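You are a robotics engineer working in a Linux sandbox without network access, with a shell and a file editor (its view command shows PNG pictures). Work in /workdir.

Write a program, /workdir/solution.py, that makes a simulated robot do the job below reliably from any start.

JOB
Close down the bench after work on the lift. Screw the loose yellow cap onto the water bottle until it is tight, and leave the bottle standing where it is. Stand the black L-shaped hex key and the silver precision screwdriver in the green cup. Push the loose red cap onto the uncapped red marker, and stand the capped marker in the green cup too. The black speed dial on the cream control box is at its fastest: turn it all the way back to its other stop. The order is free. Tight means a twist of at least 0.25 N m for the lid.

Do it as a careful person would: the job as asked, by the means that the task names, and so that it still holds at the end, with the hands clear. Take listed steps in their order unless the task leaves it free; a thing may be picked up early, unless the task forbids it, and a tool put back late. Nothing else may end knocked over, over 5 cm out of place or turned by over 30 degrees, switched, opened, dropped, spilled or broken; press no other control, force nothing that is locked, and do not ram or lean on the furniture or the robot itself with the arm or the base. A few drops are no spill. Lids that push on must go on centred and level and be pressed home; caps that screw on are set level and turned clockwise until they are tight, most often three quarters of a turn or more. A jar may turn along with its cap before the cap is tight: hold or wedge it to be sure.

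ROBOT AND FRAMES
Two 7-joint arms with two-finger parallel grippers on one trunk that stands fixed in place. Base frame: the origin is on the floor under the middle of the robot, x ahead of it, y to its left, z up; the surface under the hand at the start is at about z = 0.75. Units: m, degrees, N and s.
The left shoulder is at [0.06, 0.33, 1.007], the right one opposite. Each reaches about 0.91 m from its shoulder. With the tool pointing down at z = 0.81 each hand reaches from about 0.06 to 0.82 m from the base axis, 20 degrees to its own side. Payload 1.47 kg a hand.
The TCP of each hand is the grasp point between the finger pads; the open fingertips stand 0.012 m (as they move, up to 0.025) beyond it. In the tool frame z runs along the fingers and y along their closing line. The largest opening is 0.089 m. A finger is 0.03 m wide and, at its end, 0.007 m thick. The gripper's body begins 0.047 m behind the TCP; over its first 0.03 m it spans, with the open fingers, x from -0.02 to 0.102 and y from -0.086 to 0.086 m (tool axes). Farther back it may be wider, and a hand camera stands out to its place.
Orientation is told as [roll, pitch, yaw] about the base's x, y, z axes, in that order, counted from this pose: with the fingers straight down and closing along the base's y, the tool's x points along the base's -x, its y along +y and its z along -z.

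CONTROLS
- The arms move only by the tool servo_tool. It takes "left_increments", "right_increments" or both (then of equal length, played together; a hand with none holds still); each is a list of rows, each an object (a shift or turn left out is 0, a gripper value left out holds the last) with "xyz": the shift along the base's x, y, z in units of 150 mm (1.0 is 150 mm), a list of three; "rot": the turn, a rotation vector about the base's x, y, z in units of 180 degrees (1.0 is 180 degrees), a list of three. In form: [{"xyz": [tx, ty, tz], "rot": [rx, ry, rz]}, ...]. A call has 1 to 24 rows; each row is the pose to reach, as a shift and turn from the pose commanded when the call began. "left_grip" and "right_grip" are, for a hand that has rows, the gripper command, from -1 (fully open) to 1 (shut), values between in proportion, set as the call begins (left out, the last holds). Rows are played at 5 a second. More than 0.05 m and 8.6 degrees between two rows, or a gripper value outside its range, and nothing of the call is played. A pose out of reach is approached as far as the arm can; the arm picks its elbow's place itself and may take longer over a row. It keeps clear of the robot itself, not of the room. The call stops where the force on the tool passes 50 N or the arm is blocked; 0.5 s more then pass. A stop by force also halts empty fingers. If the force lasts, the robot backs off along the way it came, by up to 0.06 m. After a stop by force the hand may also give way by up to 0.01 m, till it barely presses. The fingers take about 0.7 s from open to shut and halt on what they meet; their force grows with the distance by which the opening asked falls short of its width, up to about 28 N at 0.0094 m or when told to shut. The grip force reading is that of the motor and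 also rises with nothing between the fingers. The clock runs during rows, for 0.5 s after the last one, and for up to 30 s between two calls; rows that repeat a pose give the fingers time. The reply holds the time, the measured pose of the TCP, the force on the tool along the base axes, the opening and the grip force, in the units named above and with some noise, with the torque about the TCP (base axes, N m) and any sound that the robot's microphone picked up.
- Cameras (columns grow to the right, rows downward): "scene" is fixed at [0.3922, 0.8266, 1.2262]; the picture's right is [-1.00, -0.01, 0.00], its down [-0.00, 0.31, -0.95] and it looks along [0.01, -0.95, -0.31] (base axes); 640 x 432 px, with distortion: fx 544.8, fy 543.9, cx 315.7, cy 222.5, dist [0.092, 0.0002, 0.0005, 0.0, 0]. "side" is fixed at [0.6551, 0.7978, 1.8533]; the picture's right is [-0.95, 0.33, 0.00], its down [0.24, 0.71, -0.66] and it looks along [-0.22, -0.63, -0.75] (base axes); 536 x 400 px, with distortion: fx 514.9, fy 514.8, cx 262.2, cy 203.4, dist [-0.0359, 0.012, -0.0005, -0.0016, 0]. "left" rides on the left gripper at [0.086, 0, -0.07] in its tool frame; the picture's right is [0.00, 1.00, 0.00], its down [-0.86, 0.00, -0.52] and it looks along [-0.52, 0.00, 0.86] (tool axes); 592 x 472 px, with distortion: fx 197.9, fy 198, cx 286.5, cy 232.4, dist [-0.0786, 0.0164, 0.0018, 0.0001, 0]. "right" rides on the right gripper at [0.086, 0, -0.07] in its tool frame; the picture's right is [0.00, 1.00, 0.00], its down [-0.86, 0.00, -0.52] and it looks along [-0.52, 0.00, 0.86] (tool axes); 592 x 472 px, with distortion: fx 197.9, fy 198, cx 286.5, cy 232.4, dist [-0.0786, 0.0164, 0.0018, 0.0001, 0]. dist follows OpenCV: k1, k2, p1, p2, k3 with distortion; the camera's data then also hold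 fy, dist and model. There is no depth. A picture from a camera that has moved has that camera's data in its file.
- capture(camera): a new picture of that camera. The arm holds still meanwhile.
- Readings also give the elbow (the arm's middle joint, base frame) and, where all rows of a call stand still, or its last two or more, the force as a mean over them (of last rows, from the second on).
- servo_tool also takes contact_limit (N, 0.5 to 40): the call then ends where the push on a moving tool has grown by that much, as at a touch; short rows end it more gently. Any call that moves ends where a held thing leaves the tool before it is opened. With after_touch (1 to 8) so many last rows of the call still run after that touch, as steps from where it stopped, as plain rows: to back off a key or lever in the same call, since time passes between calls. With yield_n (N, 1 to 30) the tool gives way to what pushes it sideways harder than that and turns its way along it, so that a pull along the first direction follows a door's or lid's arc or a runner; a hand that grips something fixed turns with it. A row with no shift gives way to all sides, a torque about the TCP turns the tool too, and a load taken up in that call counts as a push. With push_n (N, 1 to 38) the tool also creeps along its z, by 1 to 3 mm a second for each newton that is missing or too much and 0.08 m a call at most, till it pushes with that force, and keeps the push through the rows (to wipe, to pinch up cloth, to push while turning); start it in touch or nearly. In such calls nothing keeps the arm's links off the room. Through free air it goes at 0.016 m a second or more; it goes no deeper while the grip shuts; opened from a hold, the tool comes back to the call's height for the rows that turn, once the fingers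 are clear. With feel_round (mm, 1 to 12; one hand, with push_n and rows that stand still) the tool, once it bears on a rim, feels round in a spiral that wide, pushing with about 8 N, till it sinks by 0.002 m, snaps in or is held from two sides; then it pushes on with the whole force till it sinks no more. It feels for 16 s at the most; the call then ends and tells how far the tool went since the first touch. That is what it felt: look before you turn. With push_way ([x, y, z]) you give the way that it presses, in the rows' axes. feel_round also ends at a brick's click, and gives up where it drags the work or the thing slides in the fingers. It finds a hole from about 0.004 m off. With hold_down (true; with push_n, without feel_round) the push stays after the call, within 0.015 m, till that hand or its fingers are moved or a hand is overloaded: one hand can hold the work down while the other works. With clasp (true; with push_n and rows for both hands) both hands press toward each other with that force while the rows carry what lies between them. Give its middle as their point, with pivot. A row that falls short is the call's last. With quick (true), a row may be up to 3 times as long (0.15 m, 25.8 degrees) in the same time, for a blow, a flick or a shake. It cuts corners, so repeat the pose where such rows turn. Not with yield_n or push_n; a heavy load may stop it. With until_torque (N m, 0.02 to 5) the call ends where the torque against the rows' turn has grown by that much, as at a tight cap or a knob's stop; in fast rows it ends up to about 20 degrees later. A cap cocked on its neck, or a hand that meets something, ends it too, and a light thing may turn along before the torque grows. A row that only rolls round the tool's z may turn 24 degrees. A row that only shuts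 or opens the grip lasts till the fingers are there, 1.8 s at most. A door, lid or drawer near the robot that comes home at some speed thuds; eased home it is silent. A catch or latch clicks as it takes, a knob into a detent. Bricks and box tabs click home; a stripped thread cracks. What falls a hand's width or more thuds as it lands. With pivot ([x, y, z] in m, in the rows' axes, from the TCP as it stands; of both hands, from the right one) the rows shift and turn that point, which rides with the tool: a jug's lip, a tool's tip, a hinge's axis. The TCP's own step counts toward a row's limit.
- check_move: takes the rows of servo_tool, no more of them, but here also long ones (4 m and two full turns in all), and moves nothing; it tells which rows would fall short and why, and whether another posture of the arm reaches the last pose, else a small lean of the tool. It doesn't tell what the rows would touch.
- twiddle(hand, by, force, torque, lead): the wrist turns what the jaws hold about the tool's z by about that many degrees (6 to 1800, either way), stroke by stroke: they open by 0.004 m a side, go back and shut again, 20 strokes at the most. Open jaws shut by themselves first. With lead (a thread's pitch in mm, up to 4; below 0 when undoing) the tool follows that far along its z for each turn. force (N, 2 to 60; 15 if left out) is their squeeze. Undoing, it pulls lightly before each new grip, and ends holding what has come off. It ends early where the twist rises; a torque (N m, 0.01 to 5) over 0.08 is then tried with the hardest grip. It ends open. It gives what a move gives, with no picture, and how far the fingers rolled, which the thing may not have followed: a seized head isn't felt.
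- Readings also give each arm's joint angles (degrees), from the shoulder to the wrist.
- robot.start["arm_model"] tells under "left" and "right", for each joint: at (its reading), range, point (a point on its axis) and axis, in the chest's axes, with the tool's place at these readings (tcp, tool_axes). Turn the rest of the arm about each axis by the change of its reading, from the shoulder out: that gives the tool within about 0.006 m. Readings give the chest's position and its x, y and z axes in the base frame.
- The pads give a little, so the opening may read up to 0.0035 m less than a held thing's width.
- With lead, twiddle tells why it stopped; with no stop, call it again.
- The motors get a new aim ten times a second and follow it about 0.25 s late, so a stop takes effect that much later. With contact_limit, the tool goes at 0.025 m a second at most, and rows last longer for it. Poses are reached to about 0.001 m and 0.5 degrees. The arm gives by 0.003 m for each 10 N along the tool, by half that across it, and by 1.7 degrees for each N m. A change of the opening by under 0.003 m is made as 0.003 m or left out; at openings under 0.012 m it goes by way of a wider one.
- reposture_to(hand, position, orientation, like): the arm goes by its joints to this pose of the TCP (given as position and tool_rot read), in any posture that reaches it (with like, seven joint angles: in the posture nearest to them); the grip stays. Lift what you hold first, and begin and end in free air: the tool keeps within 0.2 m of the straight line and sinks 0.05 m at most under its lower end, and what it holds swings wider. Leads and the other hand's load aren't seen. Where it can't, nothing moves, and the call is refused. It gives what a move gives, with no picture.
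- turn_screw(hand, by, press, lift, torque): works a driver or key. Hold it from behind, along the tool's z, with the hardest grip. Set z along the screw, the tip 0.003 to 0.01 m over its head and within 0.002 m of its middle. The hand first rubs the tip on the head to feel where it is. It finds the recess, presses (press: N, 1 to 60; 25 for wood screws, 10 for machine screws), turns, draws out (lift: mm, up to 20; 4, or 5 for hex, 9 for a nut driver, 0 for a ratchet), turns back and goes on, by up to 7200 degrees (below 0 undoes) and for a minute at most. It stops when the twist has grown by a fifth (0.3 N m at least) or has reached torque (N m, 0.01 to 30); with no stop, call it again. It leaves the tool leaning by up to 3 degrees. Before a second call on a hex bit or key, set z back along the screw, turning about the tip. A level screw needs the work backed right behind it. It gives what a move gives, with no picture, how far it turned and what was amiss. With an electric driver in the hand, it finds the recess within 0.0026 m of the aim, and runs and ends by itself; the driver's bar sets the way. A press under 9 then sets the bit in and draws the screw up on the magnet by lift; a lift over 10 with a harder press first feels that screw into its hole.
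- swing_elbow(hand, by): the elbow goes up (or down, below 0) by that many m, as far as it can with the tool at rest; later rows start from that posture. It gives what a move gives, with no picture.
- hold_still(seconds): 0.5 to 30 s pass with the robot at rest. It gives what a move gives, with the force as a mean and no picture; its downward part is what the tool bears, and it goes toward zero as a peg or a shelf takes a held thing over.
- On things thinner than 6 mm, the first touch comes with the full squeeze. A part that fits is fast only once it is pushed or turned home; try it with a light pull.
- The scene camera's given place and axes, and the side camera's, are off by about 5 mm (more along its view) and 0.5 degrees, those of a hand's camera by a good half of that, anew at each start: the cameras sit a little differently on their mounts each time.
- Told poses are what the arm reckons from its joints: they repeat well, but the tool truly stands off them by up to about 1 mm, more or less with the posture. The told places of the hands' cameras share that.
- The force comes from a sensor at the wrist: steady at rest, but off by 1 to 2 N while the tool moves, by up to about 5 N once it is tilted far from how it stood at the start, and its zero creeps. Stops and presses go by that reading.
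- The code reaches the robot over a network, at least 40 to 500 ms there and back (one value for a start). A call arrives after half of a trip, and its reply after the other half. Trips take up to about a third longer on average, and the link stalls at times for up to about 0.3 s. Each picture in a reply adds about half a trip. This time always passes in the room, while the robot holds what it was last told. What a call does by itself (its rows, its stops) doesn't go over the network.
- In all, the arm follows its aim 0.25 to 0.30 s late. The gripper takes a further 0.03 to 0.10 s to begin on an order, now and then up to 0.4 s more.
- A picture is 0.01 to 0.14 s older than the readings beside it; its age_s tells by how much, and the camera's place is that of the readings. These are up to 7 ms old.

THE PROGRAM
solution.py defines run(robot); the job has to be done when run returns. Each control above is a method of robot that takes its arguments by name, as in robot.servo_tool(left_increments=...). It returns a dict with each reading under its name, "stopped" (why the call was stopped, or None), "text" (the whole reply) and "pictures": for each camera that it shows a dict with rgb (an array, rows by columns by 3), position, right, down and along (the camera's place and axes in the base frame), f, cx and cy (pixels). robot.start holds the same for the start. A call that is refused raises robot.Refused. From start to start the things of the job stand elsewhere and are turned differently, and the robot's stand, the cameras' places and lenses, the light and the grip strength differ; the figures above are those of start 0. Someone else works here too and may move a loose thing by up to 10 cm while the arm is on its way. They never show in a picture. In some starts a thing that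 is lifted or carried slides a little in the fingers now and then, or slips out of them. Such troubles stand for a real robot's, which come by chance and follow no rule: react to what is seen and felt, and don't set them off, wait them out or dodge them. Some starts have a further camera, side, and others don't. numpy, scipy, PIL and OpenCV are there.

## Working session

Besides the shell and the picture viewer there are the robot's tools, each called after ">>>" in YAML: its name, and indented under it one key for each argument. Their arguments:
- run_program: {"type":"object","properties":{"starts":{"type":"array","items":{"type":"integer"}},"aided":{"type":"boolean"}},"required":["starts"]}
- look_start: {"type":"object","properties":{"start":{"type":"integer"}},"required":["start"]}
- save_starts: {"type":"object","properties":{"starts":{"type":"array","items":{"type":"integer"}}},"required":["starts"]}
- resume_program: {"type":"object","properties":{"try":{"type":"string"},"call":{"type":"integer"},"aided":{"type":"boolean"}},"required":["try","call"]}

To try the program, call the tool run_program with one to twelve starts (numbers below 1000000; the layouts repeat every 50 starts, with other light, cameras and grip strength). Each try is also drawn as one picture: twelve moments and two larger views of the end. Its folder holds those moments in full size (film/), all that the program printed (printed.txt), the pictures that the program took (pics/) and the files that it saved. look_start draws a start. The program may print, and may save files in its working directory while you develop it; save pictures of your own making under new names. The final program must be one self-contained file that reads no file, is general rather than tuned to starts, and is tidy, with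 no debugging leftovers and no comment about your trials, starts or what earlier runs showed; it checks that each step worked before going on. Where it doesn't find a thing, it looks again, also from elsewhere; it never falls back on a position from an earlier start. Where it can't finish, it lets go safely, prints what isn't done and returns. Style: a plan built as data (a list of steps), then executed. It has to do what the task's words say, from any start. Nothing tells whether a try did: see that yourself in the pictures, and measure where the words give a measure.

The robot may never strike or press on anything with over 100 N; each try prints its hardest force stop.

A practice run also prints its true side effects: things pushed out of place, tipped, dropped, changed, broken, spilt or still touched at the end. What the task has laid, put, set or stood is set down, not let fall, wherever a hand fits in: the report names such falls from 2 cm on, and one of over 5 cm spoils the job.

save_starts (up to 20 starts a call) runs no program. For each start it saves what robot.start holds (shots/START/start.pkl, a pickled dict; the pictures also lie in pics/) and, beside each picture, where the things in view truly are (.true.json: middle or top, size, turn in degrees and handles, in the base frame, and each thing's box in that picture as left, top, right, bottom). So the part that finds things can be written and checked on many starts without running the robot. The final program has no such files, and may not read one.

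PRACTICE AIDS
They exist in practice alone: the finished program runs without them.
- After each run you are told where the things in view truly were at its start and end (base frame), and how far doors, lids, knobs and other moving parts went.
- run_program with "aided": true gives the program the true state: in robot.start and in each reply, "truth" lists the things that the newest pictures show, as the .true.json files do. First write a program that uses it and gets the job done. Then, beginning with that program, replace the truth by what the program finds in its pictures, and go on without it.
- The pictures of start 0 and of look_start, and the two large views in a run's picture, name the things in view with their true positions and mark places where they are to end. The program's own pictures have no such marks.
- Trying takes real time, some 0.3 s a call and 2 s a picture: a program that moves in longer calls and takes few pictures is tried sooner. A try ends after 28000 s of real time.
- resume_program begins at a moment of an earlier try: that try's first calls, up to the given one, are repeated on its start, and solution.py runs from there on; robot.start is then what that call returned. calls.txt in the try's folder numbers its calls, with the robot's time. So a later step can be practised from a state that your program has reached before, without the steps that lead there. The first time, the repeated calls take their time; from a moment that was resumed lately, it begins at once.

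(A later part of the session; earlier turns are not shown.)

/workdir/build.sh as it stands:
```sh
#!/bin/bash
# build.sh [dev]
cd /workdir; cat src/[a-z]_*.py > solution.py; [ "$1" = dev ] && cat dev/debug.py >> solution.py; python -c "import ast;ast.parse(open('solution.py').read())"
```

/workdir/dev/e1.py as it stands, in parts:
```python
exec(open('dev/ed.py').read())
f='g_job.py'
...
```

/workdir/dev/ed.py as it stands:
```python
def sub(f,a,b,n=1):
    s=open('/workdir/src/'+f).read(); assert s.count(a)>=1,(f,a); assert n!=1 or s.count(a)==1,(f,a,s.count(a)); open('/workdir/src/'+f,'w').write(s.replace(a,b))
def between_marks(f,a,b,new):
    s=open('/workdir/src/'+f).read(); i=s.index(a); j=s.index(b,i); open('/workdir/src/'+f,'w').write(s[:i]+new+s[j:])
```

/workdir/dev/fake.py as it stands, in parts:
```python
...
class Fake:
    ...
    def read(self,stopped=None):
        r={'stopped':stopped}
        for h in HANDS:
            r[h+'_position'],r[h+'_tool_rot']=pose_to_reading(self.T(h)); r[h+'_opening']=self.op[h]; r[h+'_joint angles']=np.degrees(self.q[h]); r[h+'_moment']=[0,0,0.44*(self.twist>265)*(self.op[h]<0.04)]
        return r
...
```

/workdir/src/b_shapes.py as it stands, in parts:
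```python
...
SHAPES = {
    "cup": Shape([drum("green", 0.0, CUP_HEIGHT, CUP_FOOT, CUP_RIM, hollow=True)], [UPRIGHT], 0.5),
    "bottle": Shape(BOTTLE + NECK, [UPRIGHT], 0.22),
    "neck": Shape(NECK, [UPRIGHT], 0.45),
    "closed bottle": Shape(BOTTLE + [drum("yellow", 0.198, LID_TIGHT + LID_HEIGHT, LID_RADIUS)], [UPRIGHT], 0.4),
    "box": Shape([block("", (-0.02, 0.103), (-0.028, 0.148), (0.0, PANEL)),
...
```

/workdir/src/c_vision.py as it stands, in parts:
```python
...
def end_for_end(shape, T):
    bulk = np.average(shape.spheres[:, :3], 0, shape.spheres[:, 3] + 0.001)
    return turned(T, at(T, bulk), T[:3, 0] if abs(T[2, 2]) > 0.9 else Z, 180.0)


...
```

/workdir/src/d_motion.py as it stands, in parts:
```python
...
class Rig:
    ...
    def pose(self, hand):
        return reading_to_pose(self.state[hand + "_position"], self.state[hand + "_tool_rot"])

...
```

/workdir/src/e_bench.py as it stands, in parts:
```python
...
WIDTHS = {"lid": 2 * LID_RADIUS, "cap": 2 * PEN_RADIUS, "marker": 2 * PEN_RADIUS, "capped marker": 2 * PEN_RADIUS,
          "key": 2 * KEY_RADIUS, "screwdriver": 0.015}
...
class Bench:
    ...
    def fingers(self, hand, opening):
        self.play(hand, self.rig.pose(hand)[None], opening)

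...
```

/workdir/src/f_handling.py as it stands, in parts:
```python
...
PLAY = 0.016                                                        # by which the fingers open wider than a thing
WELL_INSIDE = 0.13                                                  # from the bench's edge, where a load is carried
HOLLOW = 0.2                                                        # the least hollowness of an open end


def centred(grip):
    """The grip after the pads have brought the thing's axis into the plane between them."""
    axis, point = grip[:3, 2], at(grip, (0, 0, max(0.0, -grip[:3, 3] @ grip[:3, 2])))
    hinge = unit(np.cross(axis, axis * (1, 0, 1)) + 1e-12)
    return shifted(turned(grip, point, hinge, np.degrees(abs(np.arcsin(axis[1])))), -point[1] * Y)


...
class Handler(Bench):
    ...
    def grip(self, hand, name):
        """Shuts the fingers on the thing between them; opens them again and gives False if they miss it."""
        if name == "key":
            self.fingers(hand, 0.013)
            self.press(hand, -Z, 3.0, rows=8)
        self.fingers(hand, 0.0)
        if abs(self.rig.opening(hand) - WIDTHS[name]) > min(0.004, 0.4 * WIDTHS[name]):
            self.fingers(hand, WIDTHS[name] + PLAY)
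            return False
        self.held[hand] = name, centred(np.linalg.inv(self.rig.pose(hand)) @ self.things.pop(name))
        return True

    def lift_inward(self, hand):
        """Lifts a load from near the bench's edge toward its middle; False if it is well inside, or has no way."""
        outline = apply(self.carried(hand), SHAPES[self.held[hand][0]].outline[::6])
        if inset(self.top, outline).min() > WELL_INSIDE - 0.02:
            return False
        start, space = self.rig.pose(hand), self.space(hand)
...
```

```bash
cd /workdir && grep -h "load screwdriver" runs/045_start83/log.txt | head -8 | cut -c1-150; echo; grep -h "load screwdriver" runs/03[4-9]*/log.txt runs/045_start{81,86,89,164,176}/log.txt 2>/dev/null | awk '{for(i=1;i<=NF;i++) if($i=="match") print $(i+1)}' | sort -n | tr '\n' ' '; echo; W=170 dev/L 045_start83 "stand_in_cup screwdriver" 45
```

```text
137   295   load screwdriver match 0.43 at [554.0, 78.0, 960.0] err [-3.7, -1.8, 41.4] tilt 7/85 grip [74.7, -0.1, 89.7] [-0.76, -0.0, -0.65]
152   321   load screwdriver match 0.57 at [540.0, 72.0, 952.0] err [-9.9, -11.8, 35.8] tilt 5/82 grip [57.7, 0.6, 111.9] [-0.62, -0.01, -0.79]
166   353   load screwdriver match 0.65 at [562.0, 119.0, 955.0] err [-2.7, 17.6, 32.0] tilt 8/72 grip [50.6, -0.7, 119.6] [-0.49, 0.01, -0.87]
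176   374   load screwdriver match 0.57 at [593.0, 109.0, 968.0] err [11.0, 2.2, 38.8] tilt 21/65 grip [74.9, 0.7, 91.7] [-0.71, -0.01, -0.7]
186   395   load screwdriver match 0.55 at [578.0, 126.0, 961.0] err [-5.3, -2.0, 44.4] tilt 5/81 grip [69.8, 1.6, 92.1] [-0.65, -0.03, -0.76]
201   429   load screwdriver match 0.36 at [579.0, 117.0, 958.0] err [3.9, 3.5, 43.5] tilt 6/86 grip [69.8, 1.6, 92.1] [-0.65, -0.03, -0.76]
215   461   load screwdriver match 0.74 at [570.0, 128.0, 953.0] err [-2.5, 4.1, 39.4] tilt 20/82 grip [45.8, -0.0, 114.7] [-0.4, -0.01, -0.92]
230   496   load screwdriver match 0.55 at [576.0, 100.0, 956.0] err [1.8, -16.6, 32.2] tilt 6/61 grip [47.8, 1.3, 115.7] [-0.38, -0.02, -0.92]

0.34 0.39 0.40 0.41 0.44 0.48 0.49 0.50 0.51 0.51 0.52 0.52 0.53 0.54 0.55 0.55 0.55 0.56 0.57 0.57 0.58 0.58 0.59 0.59 0.59 0.59 0.60 0.60 0.61 0.62 0.63 0.63 0.63 0.65 0.65 0.66 0.67 0.67 0.67 0.68 0.68 0.68 0.70 0.70 0.70 0.71 0.73 0.73 0.74 0.76 0.78 0.78 0.79 
117  252 stand_in_cup screwdriver
117  252  take screwdriver
119  266  close_in left screwdriver
120  266  refit screwdriver at [433,-100,758] err [-30.9,-23.1,-0.5] dyaw -179.2
123  271  refit screwdriver at [431,-100,758] err [-33.1,-23.1,-0.5] dyaw -179.7
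126  276  . l 1 rows {left_grip: 1.0} -> [404.8,-117,780.8] op 17.9 F [-0.4,-0.9,0.2] M [0.05,-0.04,0.01] 
128  279  lifted inward [476,-106,851]
128  279  aim_over_cup left
137  295  load screwdriver match 0.43 at [554,78,960] err [-3.7,-1.8,41.4] tilt 7/85 grip [74.7,-0.1,89.7] [-0.76,-0,-0.65]
137  295  refit cup at [569,101,800] err [-0.7,1,0] tilt 0/0
140  301  . l 22 rows {cl: 3.0} -> [565.4,97.1,908.6] op 17.9 F [-0.5,0.6,-1] M [-0.18,-0.01,0.06] ST18 the force  []
141  303  aim_over_cup left
152  321  load screwdriver match 0.57 at [540,72,952] err [-9.9,-11.8,35.8] tilt 5/82 grip [57.7,0.6,111.9] [-0.62,-0.01,-0.79]
152  321  refit cup at [569,101,800] err [-0.5,0.6,0] tilt 0/0
155  329  . l 23 rows {cl: 3.0} -> [570.5,100.5,904.5] op 17.9 F [0.1,0.6,-0.9] M [-0.1,0.03,0.05] ST22 the force  []
156  331  aim_over_cup left
166  353  load screwdriver match 0.65 at [562,119,955] err [-2.7,17.6,32] tilt 8/72 grip [50.6,-0.7,119.6] [-0.49,0.01,-0.87]
166  353  refit cup at [577,110,800] err [-1.4,-3,0] tilt 0/0
176  374  load screwdriver match 0.57 at [593,109,968] err [11,2.2,38.8] tilt 21/65 grip [74.9,0.7,91.7] [-0.71,-0.01,-0.7]
176  374  refit cup at [577,112,800] err [-1.1,-1,0] tilt 0/0
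186  395  load screwdriver match 0.55 at [578,126,961] err [-5.3,-2,44.4] tilt 5/81 grip [69.8,1.6,92.1] [-0.65,-0.03,-0.76]
186  395  refit cup at [578,112,800] err [-0.1,-1.5,0] tilt 0/0
189  402  . l 22 rows {cl: 3.0} -> [579,118.4,907.2] op 17.9 F [-0.3,-0.7,0.2] M [0.03,0.05,0.03] ST18 the force  []
190  404  aim_over_cup left
201  429  load screwdriver match 0.36 at [579,117,958] err [3.9,3.5,43.5] tilt 6/86 grip [69.8,1.6,92.1] [-0.65,-0.03,-0.76]
201  429  refit cup at [578,115,800] err [-0.5,2.1,0] tilt 0/0
204  436  . l 22 rows {cl: 3.0} -> [581.5,121.7,908.3] op 17.9 F [-0.4,0.8,-0.9] M [-0.2,0.03,0.12] ST18 the force  []
205  438  TROUBLE the screwdriver does not go down into the cup
205  438 recover
205  438 stand_in_cup screwdriver
205  438  aim_over_cup left
215  461  load screwdriver match 0.74 at [570,128,953] err [-2.5,4.1,39.4] tilt 20/82 grip [45.8,-0,114.7] [-0.4,-0.01,-0.92]
215  461  refit cup at [578,112,800] err [-0.1,-0.7,0] tilt 0/0
218  469  . l 22 rows {cl: 3.0} -> [571.8,115.4,901.9] op 17.9 F [-0.6,-0.7,-0.2] M [0.04,-0.06,-0.02] ST21 the force  []
219  470  aim_over_cup left
230  496  load screwdriver match 0.55 at [576,100,956] err [1.8,-16.6,32.2] tilt 6/61 grip [47.8,1.3,115.7] [-0.38,-0.02,-0.92]
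230  496  refit cup at [576,98,800] err [-0.4,6.3,0] tilt 0/0
233  502  . l 22 rows {cl: 3.0} -> [578.4,85.4,910.1] op 17.9 F [-0.5,-0.4,-0.3] M [0.01,-0.1,0.03] ST19 the force  []
234  504  aim_over_cup left
245  530  load screwdriver match 0.83 at [588,101,973] err [17.8,23.1,29] tilt 50/34 grip [96.8,0.3,45.8] [-0.95,0,-0.31]
245  530  refit cup at [567,110,800] err [5.3,-19.9,18] tilt 0/86
258  558  load screwdriver match 0.42 at [576,89,958] err [3,-0.7,42.4] tilt 7/80 grip [96.2,0,45] [-0.95,0,-0.31]
258  558  refit cup at [543,119,800] err [-18.8,-10.6,18] tilt 0/86
264  577  NO ROUTE right 0
264  577  load screwdriver match 0.77 at [551,149,948] err [4.1,2.4,33.5] tilt 11/76 grip [92.9,0.2,71.8] [-0.82,0,-0.57]
```

```bash
cd /workdir && for f in runs/03[4-9]*/log.txt runs/04*/log.txt; do awk -v f=$f '/close_in (left|right) screwdriver/{a=1} a&&/refit screwdriver/{d=$NF} a&&/_grip.: 1.0/{for(i=1;i<=NF;i++) if($i=="op") printf "%s(%s) ", $(i+1), d; a=0}' $f; done; echo
```

```text
16.0(-0.1) 15.9(0.8) 15.9(1.1) 15.9(-0.3) 16.0(0.1) 16.0(-0.1) 16.0(-0.2) 15.9(-0.0) 15.9(0.0) 16.0(0.6) 16.0(-0.4) 16.0(-0.3) 16.0(0.5) 16.0(-0.0) 16.0(0.2) 16.0(0.8) 16.0(-0.1) 15.8(-0.2) 16.1(-0.3) 16.0(0.6) 16.3(-0.2) 16.1(-0.1) 16.0(0.8) 16.4(1.0) 15.9(0.5) 16.0(-0.2) 16.0(0.6) 16.1(0.5) 16.0(-0.0) 16.0(-0.2) 16.4(-0.3) 15.9(-0.4) 16.0(-0.0) 16.1(-0.3) 16.0(-0.1) 16.1(0.2) 15.9(0.2) 16.0(-0.5) 16.0(0.3) 16.0(-0.2) 16.4(-0.2) 16.0(-0.1) 16.0(-0.0) 16.3(0.6) 15.9(0.4) 16.0(-0.2) 16.0(-0.2) 16.0(-0.1) 16.0(0.7) 16.1(-0.4) 15.8(0.2) 16.1(0.5) 16.4(0.2) 16.0(0.3) 16.0(0.2) 16.1(-0.1) 17.9(-179.7) 16.0(0.8) 16.0(0.8) 15.9(0.6) 15.9(-0.2) 
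```

```bash
cd /workdir && cat > /tmp/e.py <<'E'
exec(open('dev/ed.py').read())
sub('f_handling.py','''        self.fingers(hand, 0.0)
        if abs(self.rig.opening(hand) - WIDTHS[name]) > min(0.004, 0.4 * WIDTHS[name]):
            self.fingers(hand, WIDTHS[name] + PLAY)
            return False
        self.held[hand] = name, centred(np.linalg.inv(self.rig.pose(hand)) @ self.things.pop(name))
        return True
''','''        self.fingers(hand, 0.0)
        grip, opening = centred(np.linalg.inv(self.rig.pose(hand)) @ self.things[name]), self.rig.opening(hand)
        wrong_end = name == "screwdriver" and np.linalg.inv(grip)[2, 3] > DRIVER_FRONT and opening > DRIVER_BUTT
        if wrong_end:
            self.things[name] = end_for_end(SHAPES[name], self.things[name])
        if wrong_end or abs(opening - WIDTHS[name]) > min(0.004, 0.4 * WIDTHS[name]):
            self.fingers(hand, WIDTHS[name] + PLAY)
            return False
        self.held[hand] = name, grip
        del self.things[name]
        return True
''')
sub('f_handling.py','''        """Shuts the fingers on the thing between them; opens them again and gives False if they miss it."""
''','''        """Shuts the fingers on the thing between them; opens them again and gives False if it does not feel right."""
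''')
sub('f_handling.py','''HOLLOW = 0.2                                                        # the least hollowness of an open end
''','''HOLLOW = 0.2                                                        # the least hollowness of an open end
DRIVER_FRONT, DRIVER_BUTT = 0.095, 0.0172                           # beyond this place its handle is thinner than this
''')
E
python /tmp/e.py; ./build.sh dev; W=200 dev/L 045_start164 "stand_in_cup screwdriver" 140 | grep -v "cap in marker\|gap " | cut -c1-175
```

```text
140  317 stand_in_cup screwdriver
140  317  take screwdriver
146  338  close_in left screwdriver
147  338  refit screwdriver at [422,-230,758] err [-1.1,0.9,-0.5] dyaw -0.1
150  343  refit screwdriver at [422,-230,758] err [-0.8,0.6,-0.5] dyaw 0.3
153  349  . l 1 rows {left_grip: 1.0} -> [401.4,-233,785.6] op 16.0 F [1.1,-0.3,0.9] M [0.05,0.21,0.07] 
155  352  lifted inward [442,-233,856]
155  352  aim_over_cup left
162  366  load screwdriver match 0.58 at [337,-6,955] err [0.1,0.3,1.4] tilt 16/79 grip [81.8,0.6,74] [-0.89,-0,-0.46]
162  366  refit cup at [369,26,800] err [0.3,0.9,0] tilt 0/0
166  378  . l 15 rows {cl: 2.0} -> [371.5,29.7,863.6] op 16.0 F [-0.4,-0.2,0.9] M [0.1,-0.06,0.07] ST13 the force  []
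169  382  check_in_cup screwdriver left
177  400  refit cup at [368,24,800] err [0.3,-1.3,0] tilt 0/0
177  400  in cup screwdriver sure 0.58 at [356,10,834] err [-0.3,1.5,-0.6] tilt 23/77
177  400  in cup key sure 0.59 at [377,21,799] err [1.6,1.8,0.8] tilt 31/121
177  400 cap_marker
177  400  take marker
183  424  close_in right marker
184  424  refit marker at [453,218,759] err [-0.1,0.3,0] dyaw -0.1
187  429  refit marker at [453,219,759] err [0.1,0.6,0] dyaw -0.1
190  435  . r 1 rows {right_grip: 1.0} -> [452.7,200.9,779.1] op 18.1 F [0.5,0,-0.3] M [0.02,0.07,0] 
191  436  take cap
195  445  close_in left cap
196  445  refit cap at [320,261,773] err [-0.1,0.1,0] tilt 0/0
199  450  refit cap at [320,261,773] err [0.1,0.1,0] tilt 0/0
202  456  . l 1 rows {left_grip: 1.0} -> [312.7,261,801.1] op 19.9 F [0.1,0.5,0.4] M [-0.05,0.05,0.02] 
204  459  lifted inward [384,264,871]
206  464  . l 11 rows {} -> [427.3,436.6,872.6] op 0.0 F [0.3,0.4,0.2] M [-0.04,0.05,0.02] ST7 the held t  []
207  468  TROUBLE the cap slipped from the fingers
207  468 recover
208  469 cap_marker
208  469  survey
217  479  get_clear left
218  479  NO ROUTE left 1
221  486  take cap
221  486  find_mouth cap
224  496  refit cap at [380,366,759] err [0.2,-0.2,1] dyaw 178.8
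224  496  hollowness 0.77
228  504  refit cap at [380,365,759] err [0.1,-0.6,1] dyaw 179.4
228  504  hollowness 0.09
228  504  mouth True cap [-0.99,0.12,0] {name: marker cap,centre: [0.38,0.366,0.758],size: [0.02,0.018,0.046],yaw: -96,tilt: 90,foot_top_z: [0.745,0.772]}
228  504  take cap
232  520  close_in left cap
233  520  refit cap at [380,366,759] err [-0.3,-0.4,1] dyaw 179.9
236  524  refit cap at [380,365,759] err [-0.3,-0.6,1] dyaw 179.9
239  530  . l 1 rows {left_grip: 1.0} -> [381.4,365.3,778] op 17.6 F [0.6,-0.1,1.2] M [0.02,0.12,0.01] 
241  533  lifted inward [411,384,847]
241  533  set_down left
247  549  . l 16 rows {cl: 3.0} -> [496.9,-173.8,778.1] op 17.6 F [1,0,0.4] M [-0.05,0.14,0.01] ST15 the force  []
250  552  refit cap at [496,-172,759] err [-0.6,-0.2,1] dyaw -179.8
250  552  find_mouth cap
254  563  refit cap at [497,-173,759] err [-0.2,-1,1] dyaw -179.7
254  563  hollowness 0.57
258  574  refit cap at [496,-172,759] err [-0.6,-0.2,1] dyaw 180.0
258  574  hollowness -0.00
258  574  mouth True cap [-0.14,0.99,0] {name: marker cap,centre: [0.497,-0.172,0.758],size: [0.02,0.018,0.046],yaw: -172,tilt: 90,foot_top_z: [0.745,0.772]}
261  586  close_in left cap
262  586  refit cap at [497,-173,759] err [-0.1,-0.8,1] dyaw -179.8
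265  591  refit cap at [497,-173,759] err [-0.2,-0.7,1] dyaw -179.8
268  597  . l 1 rows {left_grip: 1.0} -> [496.1,-165.4,781.7] op 17.6 F [0.4,-0.2,1.1] M [0.07,0.1,-0.01] 
277  615  load marker match 0.80 at [510,12,859] err [0.6,1.1,1.1] tilt 66/64 grip [-42.6,0.2,11.5] [0.98,0,0.18]
277  615  load cap match 0.91 at [485,111,907] err [0,0.2,-0.2] tilt 69/66 grip [21.2,-0.1,28.5] [-0.98,-0,-0.21]
281  621  push_cap right left
282  624  . l 21 rows {cl: 4.0} -> [476.7,66.3,900.9] op 17.6 F [1.3,-0.3,0.6] M [0.06,0.21,0.15] ST14 the force  []
285  626  load marker match 0.79 at [511,10,858] err [0.6,0.9,2] tilt 67/65 grip [-42.4,0.3,11.1] [0.98,-0,0.19]
285  626  load cap match 0.90 at [489,95,896] err [-0.3,0.8,0.1] tilt 67/64 grip [20.4,-0.2,28.8] [-0.98,0,-0.2]
289  631  push_cap right left
290  635  . l 21 rows {cl: 4.0} -> [477.5,63.7,899.2] op 17.6 F [1.5,0,1] M [0.06,0.22,0.17] ST13 the force  []
291  654  . l 1 rows {push_n: 8,push_way: [0.22,-0.89,-0.39],feel_round: 3.0} -> [482,40.7,886.9] op 17.6 F [1.3,6.5,6] M [0.11,0.22,0.26] 
292  656  . l 10 rows {push_n: 22,push_way: [0.22,-0.89,-0.39]} -> [487,31.5,880.7] op 17.6 F [-2.6,16.4,11.3] M [0.23,0.11,0.37] 
293  659  . l 10 rows {push_n: 32,push_way: [0.22,-0.89,-0.39]} -> [491.6,22.1,875.1] op 17.6 F [-5.8,23.5,14.7] M [0.22,0.06,0.49] None snap []
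294  661  . l 6 rows {push_n: 4,push_way: [0.22,-0.89,-0.39]} -> [485.3,34.9,881.8] op 17.6 F [1.4,9.9,5.8] M [0.26,0.22,0.38] 
296  661  load marker match 0.77 at [514,-4,850] err [0.9,1,1.1] tilt 66/67 grip [-46.6,0.3,12.9] [0.99,-0,0.16]
296  661  load cap match 0.88 at [503,42,869] err [-0.3,-0.6,-1.3] tilt 67/67 grip [21.3,-0.2,26.4] [-0.99,0,-0.15]
296  661  keep_capped_marker right left
298  667 stand_in_cup capped marker
298  667  aim_over_cup left
311  694  load capped marker match 0.68 at [341,7,989] err [0.8,1.2,-0.8] tilt 8/8 grip [108.9,-0.2,39.8] [-0.99,-0,-0.16]
311  694  refit cup at [370,25,800] err [1.7,0.4,0] tilt 0/0
315  704  . l 10 rows {cl: 3.0} -> [368.4,24.3,925.6] op 17.6 F [0.1,-0.2,1.4] M [0.02,-0.03,0.06] ST3 the force  []
316  706  aim_over_cup left
324  721  load capped marker match 0.68 at [341,-1,990] err [0.3,0.9,-0.1] tilt 9/10 grip [108,0,40.5] [-0.98,-0,-0.17]
324  721  refit cup at [366,26,800] err [3.7,0.8,0] tilt 0/0
327  728  . l 24 rows {cl: 3.0} -> [353.1,15.1,983.4] op 17.6 F [-0.4,0,1.9] M [0.05,0.02,0.07] ST15 the force  []
328  729  aim_over_cup left
337  746  load capped marker match 0.71 at [334,3,988] err [0.7,1.1,0] tilt 12/12 grip [108.5,0.2,40.2] [-0.99,-0.01,-0.17]
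337  746  refit cup at [362,26,800] err [0.4,1.4,0] tilt 0/0
341  756  . l 10 rows {cl: 3.0} -> [359.4,22.1,926.5] op 17.6 F [-0.2,0.1,1.6] M [-0.03,-0.02,0.1] ST3 the force  []
342  758  aim_over_cup left
351  775  load capped marker match 0.69 at [347,10,989] err [1.2,1.4,-0.2] tilt 5/5 grip [108.5,0.5,39.9] [-0.99,-0.01,-0.16]
351  775  refit cup at [360,26,800] err [6.4,-0.2,0] tilt 0/0
360  794  load capped marker match 0.70 at [332,-8,989] err [1.1,0.6,0.3] tilt 12/12 grip [108.1,-0,41] [-0.98,-0,-0.17]
360  794  refit cup at [357,26,800] err [3.1,0.4,0] tilt 0/0
363  802  . l 24 rows {cl: 3.0} -> [349.9,18.3,932.6] op 17.6 F [-0.1,0.6,1.4] M [0.01,-0.01,0.12] ST24 the force  []
364  805  TROUBLE the capped marker does not go down into the cup
364  805 recover
364  805 stand_in_cup capped marker
364  805  aim_over_cup left
373  822  load capped marker match 0.71 at [328,-3,988] err [0.5,0.6,-0.4] tilt 12/12 grip [108,0.3,41.3] [-0.98,-0.01,-0.18]
373  822  refit cup at [355,27,800] err [1.1,0.9,0] tilt 0/0
378  837  . l 14 rows {cl: 2.0} -> [356.7,30.6,871.4] op 17.6 F [-0.6,0.5,0.3] M [-0.05,0.07,0.11] ST12 the force  []
381  841  check_in_cup capped marker left
390  859  refit cup at [354,22,800] err [0.7,-0.5,0] tilt 0/0
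390  859  in cup capped marker sure 0.82 at [336,24,813] err [-7,-4.9,-1.4] tilt 6/12
390  859  in cup screwdriver sure 0.62 at [357,20,840] err [19.1,12.3,4.6] tilt 4/76
390  859  in cup key sure 0.58 at [357,10,798] err [-0.5,-2.1,-1.2] tilt 39/118
390  859 withdraw
393  871 END wall 870 cpu 116
```

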